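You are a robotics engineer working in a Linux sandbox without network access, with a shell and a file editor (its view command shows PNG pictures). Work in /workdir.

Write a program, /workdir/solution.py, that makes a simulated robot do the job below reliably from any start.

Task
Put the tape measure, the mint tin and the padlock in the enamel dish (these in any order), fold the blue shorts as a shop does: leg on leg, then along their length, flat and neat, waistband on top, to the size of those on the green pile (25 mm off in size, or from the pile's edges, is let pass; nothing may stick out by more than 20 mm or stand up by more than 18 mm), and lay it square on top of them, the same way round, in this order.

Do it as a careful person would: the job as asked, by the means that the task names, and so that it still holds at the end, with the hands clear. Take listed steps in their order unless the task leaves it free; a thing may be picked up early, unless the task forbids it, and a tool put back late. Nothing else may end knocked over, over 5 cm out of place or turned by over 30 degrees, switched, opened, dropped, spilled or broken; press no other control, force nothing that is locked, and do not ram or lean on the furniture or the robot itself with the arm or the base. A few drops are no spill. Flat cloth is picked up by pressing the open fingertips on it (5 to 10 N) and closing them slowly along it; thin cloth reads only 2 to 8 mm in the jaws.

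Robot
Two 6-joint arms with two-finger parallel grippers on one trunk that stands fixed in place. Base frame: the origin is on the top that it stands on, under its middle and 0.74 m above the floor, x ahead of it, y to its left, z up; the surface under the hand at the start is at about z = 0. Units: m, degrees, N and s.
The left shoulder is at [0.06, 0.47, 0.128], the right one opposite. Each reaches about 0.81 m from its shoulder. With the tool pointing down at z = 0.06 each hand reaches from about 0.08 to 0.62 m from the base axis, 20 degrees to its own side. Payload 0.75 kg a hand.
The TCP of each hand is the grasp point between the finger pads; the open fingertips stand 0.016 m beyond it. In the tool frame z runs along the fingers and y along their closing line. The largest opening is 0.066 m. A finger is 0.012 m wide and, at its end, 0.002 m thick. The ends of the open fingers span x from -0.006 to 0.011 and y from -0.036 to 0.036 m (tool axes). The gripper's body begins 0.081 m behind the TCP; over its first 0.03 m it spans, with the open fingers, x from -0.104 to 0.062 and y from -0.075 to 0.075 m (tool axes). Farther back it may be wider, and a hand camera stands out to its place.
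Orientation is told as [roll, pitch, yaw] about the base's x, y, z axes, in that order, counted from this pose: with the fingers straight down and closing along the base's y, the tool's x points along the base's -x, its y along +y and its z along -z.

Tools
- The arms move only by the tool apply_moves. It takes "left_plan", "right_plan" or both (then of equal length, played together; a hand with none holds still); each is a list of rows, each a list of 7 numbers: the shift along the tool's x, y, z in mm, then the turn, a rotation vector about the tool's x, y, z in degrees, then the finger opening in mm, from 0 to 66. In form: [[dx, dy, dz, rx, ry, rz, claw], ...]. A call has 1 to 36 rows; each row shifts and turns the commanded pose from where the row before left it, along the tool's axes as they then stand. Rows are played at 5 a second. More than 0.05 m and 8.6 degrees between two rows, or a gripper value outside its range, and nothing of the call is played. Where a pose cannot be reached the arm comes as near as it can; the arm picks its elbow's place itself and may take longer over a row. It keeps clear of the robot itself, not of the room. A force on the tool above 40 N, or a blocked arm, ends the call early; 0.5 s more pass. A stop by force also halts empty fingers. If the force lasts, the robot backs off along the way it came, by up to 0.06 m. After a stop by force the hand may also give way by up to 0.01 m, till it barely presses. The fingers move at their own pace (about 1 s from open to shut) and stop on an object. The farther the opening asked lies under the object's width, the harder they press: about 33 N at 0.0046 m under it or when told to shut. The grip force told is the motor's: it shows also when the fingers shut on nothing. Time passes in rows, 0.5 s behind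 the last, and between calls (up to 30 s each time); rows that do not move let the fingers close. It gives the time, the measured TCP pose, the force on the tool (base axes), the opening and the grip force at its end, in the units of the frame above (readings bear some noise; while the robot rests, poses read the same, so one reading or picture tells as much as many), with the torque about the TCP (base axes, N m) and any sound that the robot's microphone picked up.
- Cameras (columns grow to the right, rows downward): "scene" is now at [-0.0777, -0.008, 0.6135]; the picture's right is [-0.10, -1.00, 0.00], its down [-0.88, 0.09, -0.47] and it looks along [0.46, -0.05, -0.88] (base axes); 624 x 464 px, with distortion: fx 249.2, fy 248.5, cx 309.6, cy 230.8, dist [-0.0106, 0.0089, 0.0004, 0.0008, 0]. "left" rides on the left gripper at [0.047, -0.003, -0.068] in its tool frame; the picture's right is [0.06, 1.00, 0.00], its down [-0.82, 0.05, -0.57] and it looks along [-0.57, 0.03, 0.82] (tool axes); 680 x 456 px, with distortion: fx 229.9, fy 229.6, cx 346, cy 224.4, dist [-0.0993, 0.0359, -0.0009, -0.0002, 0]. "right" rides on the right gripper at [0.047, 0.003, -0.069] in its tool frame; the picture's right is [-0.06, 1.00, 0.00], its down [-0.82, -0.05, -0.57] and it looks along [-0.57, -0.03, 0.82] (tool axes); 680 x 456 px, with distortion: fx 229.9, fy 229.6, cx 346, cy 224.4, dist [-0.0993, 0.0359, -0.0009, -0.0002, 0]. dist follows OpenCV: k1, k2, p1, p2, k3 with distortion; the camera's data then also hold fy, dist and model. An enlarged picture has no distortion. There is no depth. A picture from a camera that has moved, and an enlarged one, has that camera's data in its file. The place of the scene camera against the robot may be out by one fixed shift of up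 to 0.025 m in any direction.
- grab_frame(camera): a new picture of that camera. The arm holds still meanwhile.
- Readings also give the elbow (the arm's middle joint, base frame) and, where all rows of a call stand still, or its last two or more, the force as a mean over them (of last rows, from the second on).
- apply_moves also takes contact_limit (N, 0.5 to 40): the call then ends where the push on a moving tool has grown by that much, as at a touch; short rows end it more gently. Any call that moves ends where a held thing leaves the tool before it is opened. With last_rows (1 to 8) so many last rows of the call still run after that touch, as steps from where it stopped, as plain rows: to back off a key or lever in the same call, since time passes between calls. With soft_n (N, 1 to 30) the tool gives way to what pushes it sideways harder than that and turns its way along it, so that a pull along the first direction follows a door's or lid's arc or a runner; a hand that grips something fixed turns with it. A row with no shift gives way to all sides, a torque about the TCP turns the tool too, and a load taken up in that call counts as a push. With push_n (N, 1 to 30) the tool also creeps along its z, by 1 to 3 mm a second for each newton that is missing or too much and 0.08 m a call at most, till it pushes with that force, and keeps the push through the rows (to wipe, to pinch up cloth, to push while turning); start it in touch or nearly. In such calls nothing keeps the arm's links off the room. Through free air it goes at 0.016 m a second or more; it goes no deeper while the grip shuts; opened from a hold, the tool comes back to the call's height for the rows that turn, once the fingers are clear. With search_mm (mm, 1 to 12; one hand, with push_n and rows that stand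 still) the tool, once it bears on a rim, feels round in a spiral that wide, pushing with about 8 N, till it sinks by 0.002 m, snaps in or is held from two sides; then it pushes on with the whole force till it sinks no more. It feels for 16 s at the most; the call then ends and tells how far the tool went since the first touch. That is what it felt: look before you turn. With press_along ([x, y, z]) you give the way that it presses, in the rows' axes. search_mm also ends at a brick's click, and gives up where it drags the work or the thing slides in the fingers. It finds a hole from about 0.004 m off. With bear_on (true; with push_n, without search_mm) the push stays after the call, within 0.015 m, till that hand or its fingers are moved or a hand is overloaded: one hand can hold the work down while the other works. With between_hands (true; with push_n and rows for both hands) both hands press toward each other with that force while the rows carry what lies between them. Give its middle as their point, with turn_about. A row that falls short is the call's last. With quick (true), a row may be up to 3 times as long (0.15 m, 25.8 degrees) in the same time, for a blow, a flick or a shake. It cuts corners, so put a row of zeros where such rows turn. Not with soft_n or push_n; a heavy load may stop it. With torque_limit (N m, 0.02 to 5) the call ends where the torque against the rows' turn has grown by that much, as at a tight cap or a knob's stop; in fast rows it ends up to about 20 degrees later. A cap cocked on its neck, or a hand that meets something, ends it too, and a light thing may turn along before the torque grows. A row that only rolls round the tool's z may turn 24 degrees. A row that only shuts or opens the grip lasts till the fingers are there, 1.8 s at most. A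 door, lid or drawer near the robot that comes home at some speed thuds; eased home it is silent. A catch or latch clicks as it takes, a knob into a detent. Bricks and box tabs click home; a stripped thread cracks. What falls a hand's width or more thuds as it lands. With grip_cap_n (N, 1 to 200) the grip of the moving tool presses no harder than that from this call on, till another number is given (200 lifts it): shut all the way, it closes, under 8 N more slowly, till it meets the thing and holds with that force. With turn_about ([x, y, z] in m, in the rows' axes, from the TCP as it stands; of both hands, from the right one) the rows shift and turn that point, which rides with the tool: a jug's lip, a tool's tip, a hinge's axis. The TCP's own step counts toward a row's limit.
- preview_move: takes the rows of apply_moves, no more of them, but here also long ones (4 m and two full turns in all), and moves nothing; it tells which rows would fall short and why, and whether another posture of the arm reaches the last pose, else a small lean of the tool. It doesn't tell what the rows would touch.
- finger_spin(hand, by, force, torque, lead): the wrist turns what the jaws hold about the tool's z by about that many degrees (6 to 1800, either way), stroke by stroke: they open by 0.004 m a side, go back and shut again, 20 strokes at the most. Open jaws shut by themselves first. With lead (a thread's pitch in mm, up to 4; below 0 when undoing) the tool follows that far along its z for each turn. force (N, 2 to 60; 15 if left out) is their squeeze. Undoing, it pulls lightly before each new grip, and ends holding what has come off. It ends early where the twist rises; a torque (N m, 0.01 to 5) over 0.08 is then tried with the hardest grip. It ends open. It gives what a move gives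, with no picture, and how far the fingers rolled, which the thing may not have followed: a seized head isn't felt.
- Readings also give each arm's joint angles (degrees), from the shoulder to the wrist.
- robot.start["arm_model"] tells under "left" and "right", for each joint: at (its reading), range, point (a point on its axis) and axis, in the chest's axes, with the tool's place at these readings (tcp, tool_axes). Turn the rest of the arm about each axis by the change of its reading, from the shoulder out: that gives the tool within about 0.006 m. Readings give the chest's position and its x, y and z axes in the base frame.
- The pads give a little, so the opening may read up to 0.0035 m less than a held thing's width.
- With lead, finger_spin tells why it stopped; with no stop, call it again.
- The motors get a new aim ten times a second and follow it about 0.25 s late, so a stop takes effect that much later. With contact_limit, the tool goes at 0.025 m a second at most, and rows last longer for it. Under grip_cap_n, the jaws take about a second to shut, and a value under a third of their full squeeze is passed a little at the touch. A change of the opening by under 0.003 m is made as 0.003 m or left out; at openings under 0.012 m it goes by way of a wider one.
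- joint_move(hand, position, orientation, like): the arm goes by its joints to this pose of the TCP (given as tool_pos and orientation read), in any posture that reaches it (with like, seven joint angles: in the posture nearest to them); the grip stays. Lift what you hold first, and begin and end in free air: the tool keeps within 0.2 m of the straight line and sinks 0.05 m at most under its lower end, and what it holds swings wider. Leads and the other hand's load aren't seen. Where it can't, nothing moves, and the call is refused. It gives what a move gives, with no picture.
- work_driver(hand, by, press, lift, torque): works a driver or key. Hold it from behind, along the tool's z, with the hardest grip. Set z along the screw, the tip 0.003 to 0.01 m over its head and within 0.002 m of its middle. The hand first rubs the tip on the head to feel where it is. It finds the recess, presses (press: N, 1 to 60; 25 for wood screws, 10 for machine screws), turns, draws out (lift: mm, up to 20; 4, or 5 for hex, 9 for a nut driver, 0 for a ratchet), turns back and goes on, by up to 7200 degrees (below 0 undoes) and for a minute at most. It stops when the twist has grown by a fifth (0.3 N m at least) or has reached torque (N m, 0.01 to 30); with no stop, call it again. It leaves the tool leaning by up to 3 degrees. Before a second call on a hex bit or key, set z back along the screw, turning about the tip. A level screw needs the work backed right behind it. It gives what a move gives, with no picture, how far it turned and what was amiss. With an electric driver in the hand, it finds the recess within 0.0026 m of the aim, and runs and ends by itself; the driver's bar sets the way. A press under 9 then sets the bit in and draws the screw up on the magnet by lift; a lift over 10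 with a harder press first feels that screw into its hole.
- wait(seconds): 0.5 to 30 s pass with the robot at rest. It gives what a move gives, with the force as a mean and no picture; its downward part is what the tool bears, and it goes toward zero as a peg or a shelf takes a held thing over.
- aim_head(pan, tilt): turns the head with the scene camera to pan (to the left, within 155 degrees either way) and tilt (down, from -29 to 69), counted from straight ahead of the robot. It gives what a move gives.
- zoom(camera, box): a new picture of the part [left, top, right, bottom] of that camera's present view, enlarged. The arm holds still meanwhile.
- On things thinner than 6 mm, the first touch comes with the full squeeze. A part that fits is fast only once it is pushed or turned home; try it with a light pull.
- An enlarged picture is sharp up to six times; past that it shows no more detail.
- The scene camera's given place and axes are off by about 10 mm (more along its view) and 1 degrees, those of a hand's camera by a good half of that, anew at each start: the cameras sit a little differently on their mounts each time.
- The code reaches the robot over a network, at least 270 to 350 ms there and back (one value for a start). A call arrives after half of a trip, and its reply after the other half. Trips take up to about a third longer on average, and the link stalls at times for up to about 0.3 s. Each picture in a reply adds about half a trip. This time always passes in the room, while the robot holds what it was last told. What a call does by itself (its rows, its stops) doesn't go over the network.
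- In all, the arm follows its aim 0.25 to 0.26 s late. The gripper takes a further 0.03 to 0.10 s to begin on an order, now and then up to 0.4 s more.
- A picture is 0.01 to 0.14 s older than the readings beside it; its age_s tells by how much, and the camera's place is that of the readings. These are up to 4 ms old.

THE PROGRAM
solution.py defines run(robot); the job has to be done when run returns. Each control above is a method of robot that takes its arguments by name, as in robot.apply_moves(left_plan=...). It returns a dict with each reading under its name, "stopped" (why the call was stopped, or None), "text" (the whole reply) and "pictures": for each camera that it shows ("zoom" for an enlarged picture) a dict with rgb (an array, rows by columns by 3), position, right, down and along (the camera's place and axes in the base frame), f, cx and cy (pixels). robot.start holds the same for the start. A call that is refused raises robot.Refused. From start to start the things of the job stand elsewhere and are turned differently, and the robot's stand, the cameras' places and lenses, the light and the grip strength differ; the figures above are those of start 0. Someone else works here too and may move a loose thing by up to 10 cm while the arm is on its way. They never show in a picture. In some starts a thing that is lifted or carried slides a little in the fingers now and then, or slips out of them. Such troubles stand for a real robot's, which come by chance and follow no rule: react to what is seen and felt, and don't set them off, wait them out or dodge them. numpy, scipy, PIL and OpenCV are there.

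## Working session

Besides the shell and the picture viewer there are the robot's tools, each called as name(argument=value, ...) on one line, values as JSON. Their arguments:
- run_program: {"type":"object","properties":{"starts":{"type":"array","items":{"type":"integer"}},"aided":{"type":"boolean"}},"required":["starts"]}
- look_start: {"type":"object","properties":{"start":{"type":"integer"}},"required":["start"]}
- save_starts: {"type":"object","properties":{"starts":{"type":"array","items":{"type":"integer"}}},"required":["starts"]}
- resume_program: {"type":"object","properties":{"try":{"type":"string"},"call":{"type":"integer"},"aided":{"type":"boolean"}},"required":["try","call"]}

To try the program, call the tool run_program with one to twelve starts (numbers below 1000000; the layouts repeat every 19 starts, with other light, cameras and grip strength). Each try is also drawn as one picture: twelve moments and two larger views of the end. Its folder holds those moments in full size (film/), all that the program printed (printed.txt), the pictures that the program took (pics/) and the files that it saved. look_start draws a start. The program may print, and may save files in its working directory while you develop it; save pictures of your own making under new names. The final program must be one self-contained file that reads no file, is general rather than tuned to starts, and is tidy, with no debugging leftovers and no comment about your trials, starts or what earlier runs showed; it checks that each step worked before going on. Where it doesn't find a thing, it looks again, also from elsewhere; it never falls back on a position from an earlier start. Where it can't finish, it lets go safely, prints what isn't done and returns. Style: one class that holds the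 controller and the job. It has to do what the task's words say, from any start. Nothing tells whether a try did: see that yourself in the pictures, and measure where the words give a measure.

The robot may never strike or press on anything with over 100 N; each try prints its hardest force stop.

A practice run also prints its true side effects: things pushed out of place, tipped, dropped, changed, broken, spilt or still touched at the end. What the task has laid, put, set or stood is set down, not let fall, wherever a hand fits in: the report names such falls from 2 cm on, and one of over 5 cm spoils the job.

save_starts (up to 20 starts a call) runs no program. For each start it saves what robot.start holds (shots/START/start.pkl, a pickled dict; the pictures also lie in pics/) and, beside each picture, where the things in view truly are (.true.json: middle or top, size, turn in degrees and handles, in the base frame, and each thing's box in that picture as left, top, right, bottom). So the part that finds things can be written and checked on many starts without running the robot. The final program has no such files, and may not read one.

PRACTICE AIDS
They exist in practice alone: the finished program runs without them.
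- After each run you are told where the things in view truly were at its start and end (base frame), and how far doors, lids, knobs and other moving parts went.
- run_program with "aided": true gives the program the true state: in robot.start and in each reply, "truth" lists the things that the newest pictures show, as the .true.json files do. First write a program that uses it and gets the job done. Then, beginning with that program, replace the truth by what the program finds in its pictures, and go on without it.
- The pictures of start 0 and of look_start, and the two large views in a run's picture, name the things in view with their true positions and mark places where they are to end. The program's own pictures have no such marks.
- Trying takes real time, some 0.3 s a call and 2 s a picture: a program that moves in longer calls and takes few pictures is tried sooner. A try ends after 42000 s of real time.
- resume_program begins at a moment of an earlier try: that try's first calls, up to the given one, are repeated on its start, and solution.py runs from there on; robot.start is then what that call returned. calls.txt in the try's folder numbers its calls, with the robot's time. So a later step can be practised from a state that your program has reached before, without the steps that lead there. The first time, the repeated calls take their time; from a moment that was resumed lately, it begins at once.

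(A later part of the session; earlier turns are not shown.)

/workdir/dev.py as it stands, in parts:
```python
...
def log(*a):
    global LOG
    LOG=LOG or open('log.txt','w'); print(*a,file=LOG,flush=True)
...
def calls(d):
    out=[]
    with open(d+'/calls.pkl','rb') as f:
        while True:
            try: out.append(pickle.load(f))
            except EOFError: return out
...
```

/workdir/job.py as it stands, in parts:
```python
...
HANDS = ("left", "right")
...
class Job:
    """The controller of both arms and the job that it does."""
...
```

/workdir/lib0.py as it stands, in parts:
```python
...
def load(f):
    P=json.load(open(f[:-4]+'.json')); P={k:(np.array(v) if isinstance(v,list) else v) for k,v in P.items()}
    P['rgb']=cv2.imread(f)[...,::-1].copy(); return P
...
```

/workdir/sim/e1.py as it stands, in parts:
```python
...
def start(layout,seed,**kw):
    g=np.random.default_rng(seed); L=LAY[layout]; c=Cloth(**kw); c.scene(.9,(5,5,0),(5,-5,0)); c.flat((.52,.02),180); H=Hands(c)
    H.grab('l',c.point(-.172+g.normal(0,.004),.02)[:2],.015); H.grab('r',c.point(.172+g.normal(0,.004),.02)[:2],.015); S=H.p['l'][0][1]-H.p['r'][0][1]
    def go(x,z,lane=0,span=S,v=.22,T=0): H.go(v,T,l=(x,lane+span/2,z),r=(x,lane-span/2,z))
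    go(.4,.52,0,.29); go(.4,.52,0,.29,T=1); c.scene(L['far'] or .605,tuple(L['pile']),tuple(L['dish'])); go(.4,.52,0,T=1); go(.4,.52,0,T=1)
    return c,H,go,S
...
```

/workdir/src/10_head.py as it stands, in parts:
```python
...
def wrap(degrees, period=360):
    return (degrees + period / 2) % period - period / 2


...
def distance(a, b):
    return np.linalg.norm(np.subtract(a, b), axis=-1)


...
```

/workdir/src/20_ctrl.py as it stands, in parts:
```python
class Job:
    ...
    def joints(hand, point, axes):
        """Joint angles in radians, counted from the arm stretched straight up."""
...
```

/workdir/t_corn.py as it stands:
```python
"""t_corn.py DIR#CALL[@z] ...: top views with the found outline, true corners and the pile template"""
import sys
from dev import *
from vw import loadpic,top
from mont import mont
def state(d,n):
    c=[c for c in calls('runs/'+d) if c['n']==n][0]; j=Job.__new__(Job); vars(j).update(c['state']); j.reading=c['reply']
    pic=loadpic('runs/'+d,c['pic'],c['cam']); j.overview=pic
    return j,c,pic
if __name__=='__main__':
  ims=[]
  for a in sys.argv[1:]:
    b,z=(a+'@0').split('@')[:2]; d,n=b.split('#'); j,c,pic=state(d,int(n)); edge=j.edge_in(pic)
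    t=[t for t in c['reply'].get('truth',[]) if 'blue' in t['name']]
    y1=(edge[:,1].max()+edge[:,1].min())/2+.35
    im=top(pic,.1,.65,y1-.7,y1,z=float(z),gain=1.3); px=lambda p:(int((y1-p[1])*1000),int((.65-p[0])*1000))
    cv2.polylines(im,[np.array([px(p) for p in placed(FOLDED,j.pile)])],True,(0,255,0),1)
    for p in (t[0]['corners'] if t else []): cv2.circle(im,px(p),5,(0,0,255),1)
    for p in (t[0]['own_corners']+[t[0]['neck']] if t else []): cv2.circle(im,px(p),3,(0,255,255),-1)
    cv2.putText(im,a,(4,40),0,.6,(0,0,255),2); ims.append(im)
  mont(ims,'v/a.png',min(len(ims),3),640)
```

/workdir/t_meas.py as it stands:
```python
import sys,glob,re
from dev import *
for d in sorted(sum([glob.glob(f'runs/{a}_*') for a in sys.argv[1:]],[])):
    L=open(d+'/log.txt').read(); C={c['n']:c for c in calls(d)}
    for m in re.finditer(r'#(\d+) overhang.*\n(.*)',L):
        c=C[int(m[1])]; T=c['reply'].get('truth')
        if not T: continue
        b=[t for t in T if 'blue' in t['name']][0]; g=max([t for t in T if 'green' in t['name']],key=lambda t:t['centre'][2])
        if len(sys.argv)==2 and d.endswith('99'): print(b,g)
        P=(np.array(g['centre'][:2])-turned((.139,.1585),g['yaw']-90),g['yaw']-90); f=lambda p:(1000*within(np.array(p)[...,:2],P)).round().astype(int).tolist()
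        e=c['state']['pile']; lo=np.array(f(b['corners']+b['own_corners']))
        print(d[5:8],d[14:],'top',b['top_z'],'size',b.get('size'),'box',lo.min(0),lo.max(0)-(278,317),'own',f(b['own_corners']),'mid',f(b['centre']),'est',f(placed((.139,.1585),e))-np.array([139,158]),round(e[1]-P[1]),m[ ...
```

```bash
cd /workdir && export OMP_NUM_THREADS=1
python t_meas.py 034 | cut -c1-900; python - <<'E'
from dev import *
for s,n in [(95,145),(99,188),(100,156),(104,188),(112,161),(101,214)]:
    C={c['n']:c for c in calls(f'runs/034_start{s}')}; b=[t for t in C[n]['reply']['truth'] if 'blue' in t['name']][0]
    g=[c for k,c in C.items() if k>n and c['name']=='apply_moves'][1]
    print(s,'own',b['own_corners'],'corners',b['corners'],'grips',[g['reply'][h+'_tool_pos'] for h in HANDS])
E
ls shots/0 shots/0/pics
```

```text
034 100 top 0.064 size None box [-2 -2] [ 15 -10] own [[140, 301], [118, 294], [7, 158], [7, 174]] mid [165, 128] est [0 3] -2  [ 0.0001  0.0092  0.018  -0.015 ]
034 101 top 0.066 size None box [ -4 -27] [  1 -23] own [[126, 234], [106, 281], [8, 147], [-4, 122]] mid [156, 111] est [ -1 -15] 0  [ 0.0098  0.0242  0.0006 -0.0277]
034 104 top 0.069 size None box [5 3] [ 1 15] own [[128, 301], [109, 323], [9, 199], [19, 166]] mid [162, 141] est [ 1 -1] -1  [ 0.0013 -0.0022  0.0196  0.0083]
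034 112 top 0.071 size None box [  2 -15] [ -7 -36] own [[134, 271], [72, 281], [18, 174], [14, 167]] mid [154, 123] est [-3 -7] 0  [-0.0064  0.0053  0.0065 -0.0243]
034 95 top 0.07 size None box [-10   4] [ 16 -32] own [[135, 285], [92, 270], [3, 164], [9, 184]] mid [161, 126] est [-1  1] -2  [ 0.0096  0.0038  0.0174 -0.0189]
{'name': 'blue shorts', 'centre': [0.377, 0.292, 0.042], 'corners': [[0.468, 0.139, 0.047], [0.522, 0.414, 0.043], [0.318, 0.466, 0.039], [0.212, 0.189, 0.041]], 'top_z': 0.067, 'own_corners': [[0.348, 0.472, 0.034], [0.318, 0.466, 0.039], [0.247, 0.366, 0.043], [0.238, 0.363, 0.048]], 'lies_open': 0.31, 'neck': [0.215, 0.195, 0.034]} {'name': 'folded green shorts', 'centre': [0.363, 0.327, 0.024], 'size': [0.317, 0.278, 0.016], 'yaw': 83.0, 'tilt': 0, 'foot_top_z': [0.016, 0.032]}
034 99 top 0.067 size None box [  6 -15] [  8 -16] own [[106, 301], [77, 291], [19, 183], [11, 179]] mid [157, 125] est [1 1] -4  [-0.01    0.0075  0.005  -0.0205]
95 own [[0.598, 0.126, 0.014], [0.604, 0.1, 0.004], [0.162, -0.015, 0.007], [0.147, -0.017, 0.027]] corners [[0.144, -0.179, 0.011], [0.613, -0.158, 0.002], [0.599, 0.138, 0.005], [0.149, -0.006, 0.019]] grips [[0.4048, 0.0559, 0.0209], [0.4081, -0.1632, 0.0192]]
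99 own [[0.593, 0.111, 0.021], [0.603, 0.112, 0.008], [0.148, 0.002, 0.008], [0.14, 0.003, 0.011]] corners [[0.131, -0.173, 0.011], [0.6, -0.155, 0.002], [0.593, 0.124, 0.013], [0.142, 0.013, 0.013]] grips [[0.3989, 0.0574, 0.0187], [0.3891, -0.1753, 0.0197]]
100 own [[0.612, 0.103, 0.016], [0.615, 0.09, 0.002], [0.157, -0.009, 0.008], [0.149, -0.011, 0.023]] corners [[0.135, -0.174, 0.01], [0.61, -0.165, 0.013], [0.611, 0.113, 0.005], [0.152, 0.005, 0.005]] grips [[0.4149, 0.0576, 0.0216], [0.3951, -0.1702, 0.0177]]
104 own [[0.593, 0.141, 0.031], [0.599, 0.16, 0.008], [0.155, 0.008, 0.008], [0.158, -0.017, 0.024]] corners [[0.156, -0.174, 0.012], [0.629, -0.108, 0.003], [0.597, 0.17, 0.002], [0.148, 0.017, 0.005]] grips [[0.4047, 0.0939, 0.0194], [0.4129, -0.1429, 0.0217]]
112 own [[0.58, 0.132, 0.004], [0.616, 0.13, 0.011], [0.161, 0.001, 0.008], [0.151, -0.003, 0.017]] corners [[0.143, -0.171, 0.014], [0.613, -0.132, 0.002], [0.616, 0.13, 0.011], [0.151, 0.002, 0.027]] grips [[0.4056, 0.0756, 0.0197], [0.4031, -0.1555, 0.0184]]
101 own [[0.58, 0.102, 0.029], [0.584, 0.12, 0.005], [0.18, 0.0, 0.011], [0.14, -0.014, 0.015]] corners [[0.137, -0.165, 0.017], [0.607, -0.119, 0.016], [0.587, 0.132, 0.002], [0.148, 0.003, 0.008]] grips [[0.4019, 0.0768, 0.022], [0.4011, -0.1621, 0.0203]]
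shots/0:
pics
start.pkl

shots/0/pics:
000_left.json
000_left.png
000_left.true.json
000_right.json
000_right.png
000_right.true.json
000_scene.json
000_scene.png
000_scene.true.json
```

```bash
cd /workdir && export OMP_NUM_THREADS=1 && python - <<'E'
from dev import *
import re
for s in (98,108,100,95):
    C=calls(f'runs/034_start{s}')
    n0={98:144,108:144,100:156,95:145}[s]
    for c in C:
        if n0+2<c['n']<n0+10 and c['name']=='apply_moves' and 'left_plan' in c['kw']:
            r=c['reply']; print(s,c['n'],r['left_joint angles'],np.degrees(Job.joints('left',*c['aim']['left'])).round(),r['left_tool_pos'],r['left_orientation'],re.findall(r'[^\n]*out of reach[^\n]*',r['text'])[:1])
import pickle
m=pickle.load(open('shots/0/start.pkl','rb'))['arm_model']['left']
print(str(m)[:1200])
E
cat sim/p1.py
```

```text
98 147 [40.2, 0.6, 0.0, 87.2, 45.9, 62.7, 28.6] [-40.  10.  75. -46.  62. -29.] [0.3281, 0.0765, 0.319] [-53.1, 2.0, -1.6] []
98 149 [-44.9, -32.4, 0.0, 116.8, 57.8, 125.4, -33.1] [ 49. -21. 105. -57. 128.  37.] [0.2149, 0.4298, 0.3448] [-59.6, -15.6, -1.8] ['left hand out of reach, approached as far as the arm can: row 13 (row 13: joint 5 at its end (1 is at the shoulder); short by 0.015 m and 1.0 degrees)']
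98 153 [47.2, 6.7, 0.0, 113.2, -1.4, 59.7, -21.9] [-47.  18. 102.   0.  59.  23.] [0.3047, 0.2116, 0.0698] [1.3, 0.0, -69.7] []
108 147 [40.1, -7.7, 0.0, 96.2, 42.6, 56.8, 34.2] [-41.   2.  85. -42.  56. -35.] [0.3171, 0.1056, 0.3212] [-53.0, 1.6, 6.1] []
108 149 [-34.1, -35.7, 0.0, 115.9, 54.2, 125.4, -12.1] [ 47. -22. 102. -48. 135.  26.] [0.1929, 0.4006, 0.3439] [-55.3, 1.4, -1.4] ['left hand out of reach, approached as far as the arm can: row 12 (row 12: joint 5 at its end (1 is at the shoulder); short by 0.015 m and 0.0 degrees)']
108 153 [46.5, 5.8, 0.0, 112.6, -1.4, 60.0, -22.7] [-47.  18. 102.   0.  59.  23.] [0.31, 0.2122, 0.0778] [1.8, -1.0, -69.9] []
100 159 [39.4, 3.5, 0.0, 83.6, 46.5, 64.3, 27.8] [-40.  13.  72. -47.  64. -28.] [0.3401, 0.0706, 0.3197] [-53.3, 1.9, -2.6] []
100 161 [-47.4, -30.6, 0.0, 117.8, 59.0, 125.5, -49.1] [ 49. -20. 106. -59. 126.  50.] [0.2212, 0.4393, 0.342] [-59.4, -28.5, -7.0] []
100 163 [-25.8, -8.7, 0.0, 124.6, 43.3, 100.1, -39.9] [ 26.   2. 113. -44. 100.  40.] [0.2892, 0.4308, 0.1891] [-55.4, 1.3, -8.2] []
100 165 [-12.8, 27.5, 0.0, 97.3, 49.6, 86.0, -39.0] [ 13.  38.  85. -50.  86.  39.] [0.4601, 0.4058, 0.0812] [-55.2, 1.2, -8.6] []
95 148 [48.2, 39.5, 0.0, 70.6, 4.9, 65.4, 47.2] [-48.  51.  59.  -5.  65. -47.] [0.4049, 0.0615, 0.0201] [-6.4, 0.4, 0.9] []
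95 149 [49.0, 41.7, 0.0, 66.8, 5.1, 66.4, 47.8] [-49.  53.  55.  -5.  66. -48.] [0.4063, 0.047, 0.0194] [-7.0, 0.2, 0.7] []
95 150 [42.8, 2.7, 0.0, 84.2, 43.4, 60.3, 33.3] [-43.  12.  73. -43.  59. -33.] [0.3305, 0.0572, 0.3207] [-52.9, 2.2, 0.4] []
95 152 [-47.0, -30.1, 0.0, 119.3, 62.6, 122.8, -60.3] [ 48. -19. 108. -62. 123.  62.] [0.2328, 0.4367, 0.3428] [-58.6, -40.8, -10.4] []
95 154 [-22.0, -5.7, 0.0, 120.5, 43.6, 100.6, -39.1] [ 22.   6. 109. -44. 100.  40.] [0.3045, 0.4229, 0.1934] [-55.3, 1.0, -11.7] []
{'at': [0.16, -3.83, 0.0, 99.39, -0.2, 85.48, 0.03], 'range': [[-175.0, 175.0], [-104.0, 70.0], [0.0, 0.0], [2.0, 178.0], [-175.0, 175.0], [-105.0, 126.0], [-175.0, 175.0]], 'point': [[0.06, 0.47, -0.048], [0.06, 0.47, 0.0], [0.06, 0.47, 0.0], [0.0994, 0.4699, 0.3033], [0.2984, 0.4693, 0.284], [0.398, 0.4691, 0.2743], [0.3961, 0.4694, 0.1695]], 'axis': [[0.0, 0.0, -1.0], [0.0028, 1.0, 0.0], [0.0, 0.0, 0.0], [0.0028, 1.0, 0.0], [-0.9953, 0.0028, 0.0969], [0.0031, 1.0, 0.0035], [0.0182, -0.0036, 0.9998]], 'slides': [False, False, False, False, False, False, False], 'tcp': [0.3944, 0.4698, 0.0746], 'tool_axes': [[-0.9998, 0.0017, 0.0174], [0.0017, 1.0, 0.0035], [-0.0174, 0.0036, -0.9998]]}
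"""whole folding from flat: p1.py LAYOUTS (negative = turn round)"""
from fake import *
from multiprocessing import Pool
import traceback,time
def run(k):
    up=k>=0; k=abs(k); r=Fake(k,k,soft=.3,sub=5,c=.013); j=r.job(); c=r.c; t0=time.time()
    c.flat((-.55,-.5),0); j.face_up=lambda *a:up
    try:
        j.find_pile(); j.home=j.pile; j.slide_pile(PILE_ASIDE,(.08,.02,12))
        c.flat((.112,.1),r.rng.uniform(-4,4))
        for n in range(2):
            try:
                if j.advance(): r.note('done')
            except Setback as e: r.note(str(e)); j.let_go()
            r.snap(f'{k} top {c.x[:,2].max():.3f} {j.last_hold}\nL{r.uv.get("left")}\nR{r.uv.get("right")}',.2)
        if up: print(j.overhang()); j.slide_pile(j.home,(.024,.024,13)); r.snap('',.4); print(np.round(np.subtract(c.pile,r.L['pile']),3))
    except Exception: traceback.print_exc()
    print(k,round(r.t),round(time.time()-t0),r.notes,flush=True)
    return (r.film+[r.film[0]*0]*3)[:3]
mont(sum(Pool(2).map(run,map(int,sys.argv[1:]),1),[]),'/workdir/v/a.png',6,330)
```

```bash
cd /workdir && export OMP_NUM_THREADS=1 && python - <<'E'
from dev import *
for s,ns in [(103,(90,111,155,176,190,207,221)),(97,(154,173,190)),(95,(117,)),(99,(160,)),(100,(128,))]:
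    C={c['n']:c for c in calls(f'runs/034_start{s}')}
    for n in ns:
        b=[t for t in C[n]['reply']['truth'] if 'blue' in t['name']][0]
        print(s,n,np.array(b['own_corners'])[:,:2].round(2).tolist(),b['top_z'])
E
grep -n "face_up\|  hold" runs/034_start103/log.txt runs/034_start97/log.txt | cut -c1-120; cat t_face.py
```

```text
103 90 [[0.25, -0.24], [0.31, 0.23], [0.44, 0.2], [0.43, -0.11]] 0.053
103 111 [[0.28, 0.13], [0.6, 0.3], [0.52, -0.12], [0.16, -0.04]] 0.046
103 155 [[0.14, 0.35], [0.22, -0.23], [0.44, -0.21], [0.49, 0.16]] 0.055
103 176 [[0.57, 0.38], [0.59, -0.2], [0.11, -0.13], [0.12, 0.25]] 0.021
103 190 [[0.6, 0.28], [0.32, 0.06], [0.16, -0.06], [0.52, -0.12]] 0.036
103 207 [[0.57, -0.23], [0.6, 0.34], [0.13, 0.28], [0.1, -0.1]] 0.023
103 221 [[0.35, 0.05], [0.59, 0.25], [0.52, -0.13], [0.16, -0.05]] 0.036
97 154 [[0.3, -0.29], [0.14, 0.3], [0.46, 0.05], [0.35, -0.27]] 0.062
97 173 [[0.31, 0.1], [0.61, 0.26], [0.53, -0.13], [0.18, -0.04]] 0.042
97 190 [[0.57, 0.38], [0.59, -0.19], [0.12, -0.1], [0.1, 0.26]] 0.028
95 117 [[0.57, -0.2], [0.6, 0.35], [0.12, 0.28], [0.11, -0.07]] 0.029
99 160 [[0.54, -0.22], [0.59, 0.32], [0.11, 0.3], [0.1, -0.07]] 0.03
100 128 [[0.56, -0.21], [0.6, 0.35], [0.12, 0.28], [0.1, -0.08]] 0.023
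runs/034_start103/log.txt:98:  hold any [1, 1]
runs/034_start103/log.txt:125:  hold across []
runs/034_start103/log.txt:175:  hold any [1, 1]
runs/034_start103/log.txt:199:  hold any [1, 2]
runs/034_start103/log.txt:234:  hold waist []
runs/034_start103/log.txt:239:#177 face_up 209_zoom.png ([[0.575, 0.385, 0.009], [0.588, -0.204, 0.005], [0.112, -0.129,
runs/034_start103/log.txt:240:  > face_up [] False
runs/034_start103/log.txt:241:#178 face_up 210_zoom.png ([[0.575, 0.385, 0.009], [0.588, -0.204, 0.005], [0.112, -0.129,
runs/034_start103/log.txt:242:  > face_up [] False
runs/034_start103/log.txt:258:  hold across []
runs/034_start103/log.txt:288:  hold waist []
runs/034_start103/log.txt:293:#208 face_up 241_zoom.png ([[0.57, -0.231, 0.015], [0.605, 0.342, 0.017], [0.13, 0.275, 0.
runs/034_start103/log.txt:294:  > face_up [] False
runs/034_start103/log.txt:295:#209 face_up 242_zoom.png ([[0.57, -0.231, 0.015], [0.605, 0.342, 0.017], [0.13, 0.275, 0.
runs/034_start103/log.txt:296:  > face_up [] False
runs/034_start103/log.txt:312:  hold across []
runs/034_start97/log.txt:100:  hold any [1, 1]
runs/034_start97/log.txt:123:  hold any [1, 2]
runs/034_start97/log.txt:146:  hold any [1, 1]
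runs/034_start97/log.txt:171:  hold any [2, 1]
runs/034_start97/log.txt:196:  hold legs [3, 1]
runs/034_start97/log.txt:224:  hold across []
runs/034_start97/log.txt:254:  hold waist []
runs/034_start97/log.txt:259:#191 face_up 222_zoom.png ([[0.566, 0.385, 0.014], [0.594, -0.192, 0.018], [0.118, -0.105, 
runs/034_start97/log.txt:260:  > face_up [] False
runs/034_start97/log.txt:261:#192 face_up 223_zoom.png ([[0.566, 0.385, 0.014], [0.594, -0.192, 0.018], [0.118, -0.105, 
runs/034_start97/log.txt:262:  > face_up [] False
runs/034_start97/log.txt:302:  hold any [1, 1]
import glob,re
from t_corn import *
ims=[]
for d in sorted(glob.glob('runs/033_*')+glob.glob('runs/015_*')+glob.glob('runs/031_*')+glob.glob('runs/03[4-9]_*')):
    L=open(d+'/log.txt').read().split('\n')
    for x in L:
        m=re.match(r'#(\d+) survey \S*zoom',x)
        if not m: continue
        try: t=eval(x.split(None,3)[3])
        except Exception: continue
        if not(max(t[0][2][0],t[0][3][0])<.2 and min(t[0][0][0],t[0][1][0])>.45 and abs(t[0][2][1]-t[0][3][1])>.25): continue
        j,c,pic=state(d[5:],int(m[1])); edge=j.edge_in(pic); place,mis=fit_shape(edge,FLAT); own=within(edge,place)
        mid=edge[(own[:,0]<.06)&(abs(own[:,1])<.09)]; deep=np.tile(heading(place[1]),(len(mid),1))
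        sc=[1000*np.median(j.stitching(pic,mid+s*deep,deep)) for s in np.arange(-.02,.061,.01)]
        up=t[0][0][1]>t[0][1][1]
        print(d[5:],m[1],'mis %.3f'%mis,'order',up,'neck z',t[1][2],np.round(sc))
        p=place[0]; im=top(pic,p[0]-.03,p[0]+.14,p[1]-.23,p[1]+.23,z=.005,gain=1.4); cv2.putText(im,f'{d[-2:]}#{m[1]} {up}',(4,30),0,.6,(0,0,255),2); ims.append(im)
mont(ims,'v/a.png',4,480)
```

```bash
cd /workdir && export OMP_NUM_THREADS=1 && python - <<'E'
from dev import *
import glob,json
L=json.load(open('layouts.json'))
print([(k,np.round(v['dish'],2).tolist()) for k,v in (L.items() if isinstance(L,dict) else enumerate(L))])
for d in sorted(glob.glob('runs/034_*')+glob.glob('runs/033_*')+glob.glob('runs/015_*')):
    last=None; out=[]
    for c in calls(d):
        T=[t for t in c['reply'].get('truth',[]) if 'dish' in t['name']]
        if T and c['state'].get('pile') is not None:
            p=np.r_[T[0]['centre'][:2],T[0]['yaw']]
            if last is not None and (distance(p[:2],last[:2])>.003 or abs(p[2]-last[2])>2): out.append((c['n'],(p-last).round(3).tolist()))
            last=p
    if out: print(d,last,out)
E
sed -n 172,200p runs/034_start97/log.txt | cut -c1-190
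```

```text
[('0', [0.31, -0.36, 90.0]), ('1', [0.33, -0.3, -171.0]), ('2', [0.26, -0.31, 90.0]), ('3', [0.26, -0.31, 90.0]), ('4', [0.31, -0.31, 90.0]), ('5', [0.26, -0.31, 90.0]), ('6', [0.31, -0.36, 90.0]), ('7', [0.38, -0.33, -29.0]), ('8', [0.26, -0.31, 90.0]), ('9', [0.36, -0.38, 11.0]), ('10', [0.39, -0.39, 81.0]), ('11', [0.31, -0.36, 90.0]), ('12', [0.33, -0.35, -180.0]), ('13', [0.26, -0.36, 90.0]), ('14', [0.26, -0.31, 90.0]), ('15', [0.31, -0.31, 90.0]), ('16', [0.26, -0.31, 90.0]), ('17', [0.31, -0.36, 90.0]), ('18', [0.31, -0.36, 90.0])]
#135 <lambda> 162_zoom.png ([[0.425, 0.017, 0.001], [0.074, 0.246, 0.019], [0.142, -0.153, 0.006], [0.473, -0.195, 0.004]], [0.278, -0.186, 0.002], 0.6, 0.057)
#136 survey 163_scene.png ([[0.425, 0.017, 0.001], [0.074, 0.246, 0.019], [0.142, -0.153, 0.006], [0.473, -0.195, 0.004]], [0.278, -0.186, 0.002], 0.6, 0.057)
#137 survey 164_zoom.png ([[0.425, 0.017, 0.001], [0.074, 0.246, 0.019], [0.142, -0.153, 0.006], [0.473, -0.195, 0.004]], [0.278, -0.186, 0.002], 0.6, 0.057)
  area 0.63 flat 0.231 strip 0.097
#138 stitching_along 165_zoom.png ([[0.425, 0.017, 0.001], [0.074, 0.246, 0.019], [0.142, -0.153, 0.006], [0.473, -0.195, 0.004]], [0.278, -0.186, 0.002], 0.6, 0.057)
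#139 stitching_along 166_zoom.png ([[0.425, 0.017, 0.001], [0.074, 0.246, 0.019], [0.142, -0.153, 0.006], [0.473, -0.195, 0.004]], [0.278, -0.186, 0.002], 0.6, 0.057)
#140 stitching_along 167_zoom.png ([[0.425, 0.017, 0.001], [0.074, 0.246, 0.019], [0.142, -0.153, 0.006], [0.473, -0.195, 0.004]], [0.278, -0.186, 0.002], 0.6, 0.057)
#141 stitching_along 168_zoom.png ([[0.425, 0.017, 0.001], [0.074, 0.246, 0.019], [0.142, -0.153, 0.006], [0.473, -0.195, 0.004]], [0.278, -0.186, 0.002], 0.6, 0.057)
  > find_waistband [] [array([ 0.118 , -0.1602]), array([ 0.4837, -0.1919])]
  > wide_grips [] {'left': Grip(point=array([0.0871, 0.2441]), yaw=-20.230512381678707, opening=54, side=0, least=0.0003), 'right': Grip(point=array([0.5606, 0.0696]), yaw=159.7694876183213,
#142 261.0|3757 pinch l p=[0.088 0.246 0.027] e=[1. 0. 1.] F=[-0.2, 0.1, 1.5] w=54.6 
#142 261.0|3757 pinch r p=[0.563 0.055 0.043] e=[ 8. -2. 22.] F=[-5.8, -6.7, 16.0] w=54.2 
#143 267.2|4001 pinch l p=[0.087 0.245 0.018] e=[ 0. -1. -8.] F=[0.6, -1.4, 8.6] w=3.9 
#144 269.8|4103 pinch r p=[0.558 0.058 0.041] e=[ 3.  1. 20.] F=[0.6, -1.0, 10.0] w=6.6 
#145 274.1|4273 carry l p=[0.392 0.293 0.527] e=[ 2. -5. -4.] F=[-2.0, -0.7, -3.6] w=2.3 
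#145 274.1|4273 carry r p=[ 0.391 -0.214  0.52 ] e=[  1.   7. -10.] F=[-2.2, -1.2, -6.3] w=5.5 
#146 276.3|4349 carry l p=[0.392 0.307 0.525] e=[ 2.  9. -6.] F=[3.2, -3.6, 6.8] w=2.3 
#146 276.3|4349 carry r p=[ 0.394 -0.227  0.513] e=[  3.  -7. -17.] F=[3.2, 5.9, 4.2] w=5.5 
#147 hang 175_scene.png ([[0.455, -0.261, 0.37], [0.386, 0.308, 0.534], [0.359, 0.068, 0.18], [0.386, -0.264, 0.278]], [0.385, -0.083, 0.203], 0.16, 0.537)
  span 0.531 drop 0.37
#148 282.4|4629 carry l p=[0.171 0.304 0.035] e=[1. 4. 4.] F=[0.9, -1.5, 1.1] w=2.3 
#148 282.4|4629 carry r p=[ 0.177 -0.22   0.038] e=[7. 0. 6.] F=[3.0, -0.2, 14.9] w=5.9 
#149 284.4|4701 park l p=[0.167 0.309 0.124] e=[-3.  9. -6.] F=[0.0, -0.2, -1.7] w=36.3 
#149 284.4|4701 park r p=[ 0.169 -0.228  0.121] e=[-1. -8. -9.] F=[0.7, 0.6, -2.2] w=35.9 
  hold legs [3, 1]
#152 <lambda> 180_zoom.png ([[0.297, -0.288, 0.054], [0.136, 0.299, 0.002], [0.459, 0.049, 0.001], [0.346, -0.274, 0.045]], [0.431, -0.104, 0.002], 0.55, 0.062)
#153 survey 181_scene.png ([[0.297, -0.288, 0.054], [0.136, 0.299, 0.002], [0.459, 0.049, 0.001], [0.346, -0.274, 0.045]], [0.431, -0.104, 0.002], 0.55, 0.062)
#154 survey 182_zoom.png ([[0.297, -0.288, 0.054], [0.136, 0.299, 0.002], [0.459, 0.049, 0.001], [0.346, -0.274, 0.045]], [0.431, -0.104, 0.002], 0.55, 0.062)
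  area 0.57 flat 0.162 strip 0.128Traceback (most recent call last):
  File "<stdin>", line 10, in <module>
KeyError: 'centre'
```

```bash
cd /workdir && export OMP_NUM_THREADS=1 && cat > t_dish.py <<'E'
from dev import *
import glob
for d in sorted(sum([glob.glob(f'runs/{a}_*') for a in sys.argv[1:]],[])):
    last=None; out=[]
    for c in calls(d):
        T=[t for t in c['reply'].get('truth',[]) if t['name']=='enamel dish']
        if T and c['state'].get('pile') is not None:
            t=T[0]; p=np.r_[[v for k,v in t.items() if k in('centre','top','middle')][0][:2],t['yaw']]
            if last is not None and (distance(p[:2],last[:2])>.003 or abs(wrap(p[2]-last[2],180))>2): out.append((c['n'],(p-last).round(3).tolist()))
            last=p
    if out or last is None: print(d,last,out)
E
python t_dish.py 034 033 015
```

```text
runs/034_start96 None []
runs/034_start97 [  0.237  -0.33  104.   ] [(148, [0.0, -0.013, 5.0]), (158, [-0.007, -0.003, 3.0]), (160, [-0.012, -0.002, 3.0]), (162, [-0.007, -0.002, 3.0])]
```

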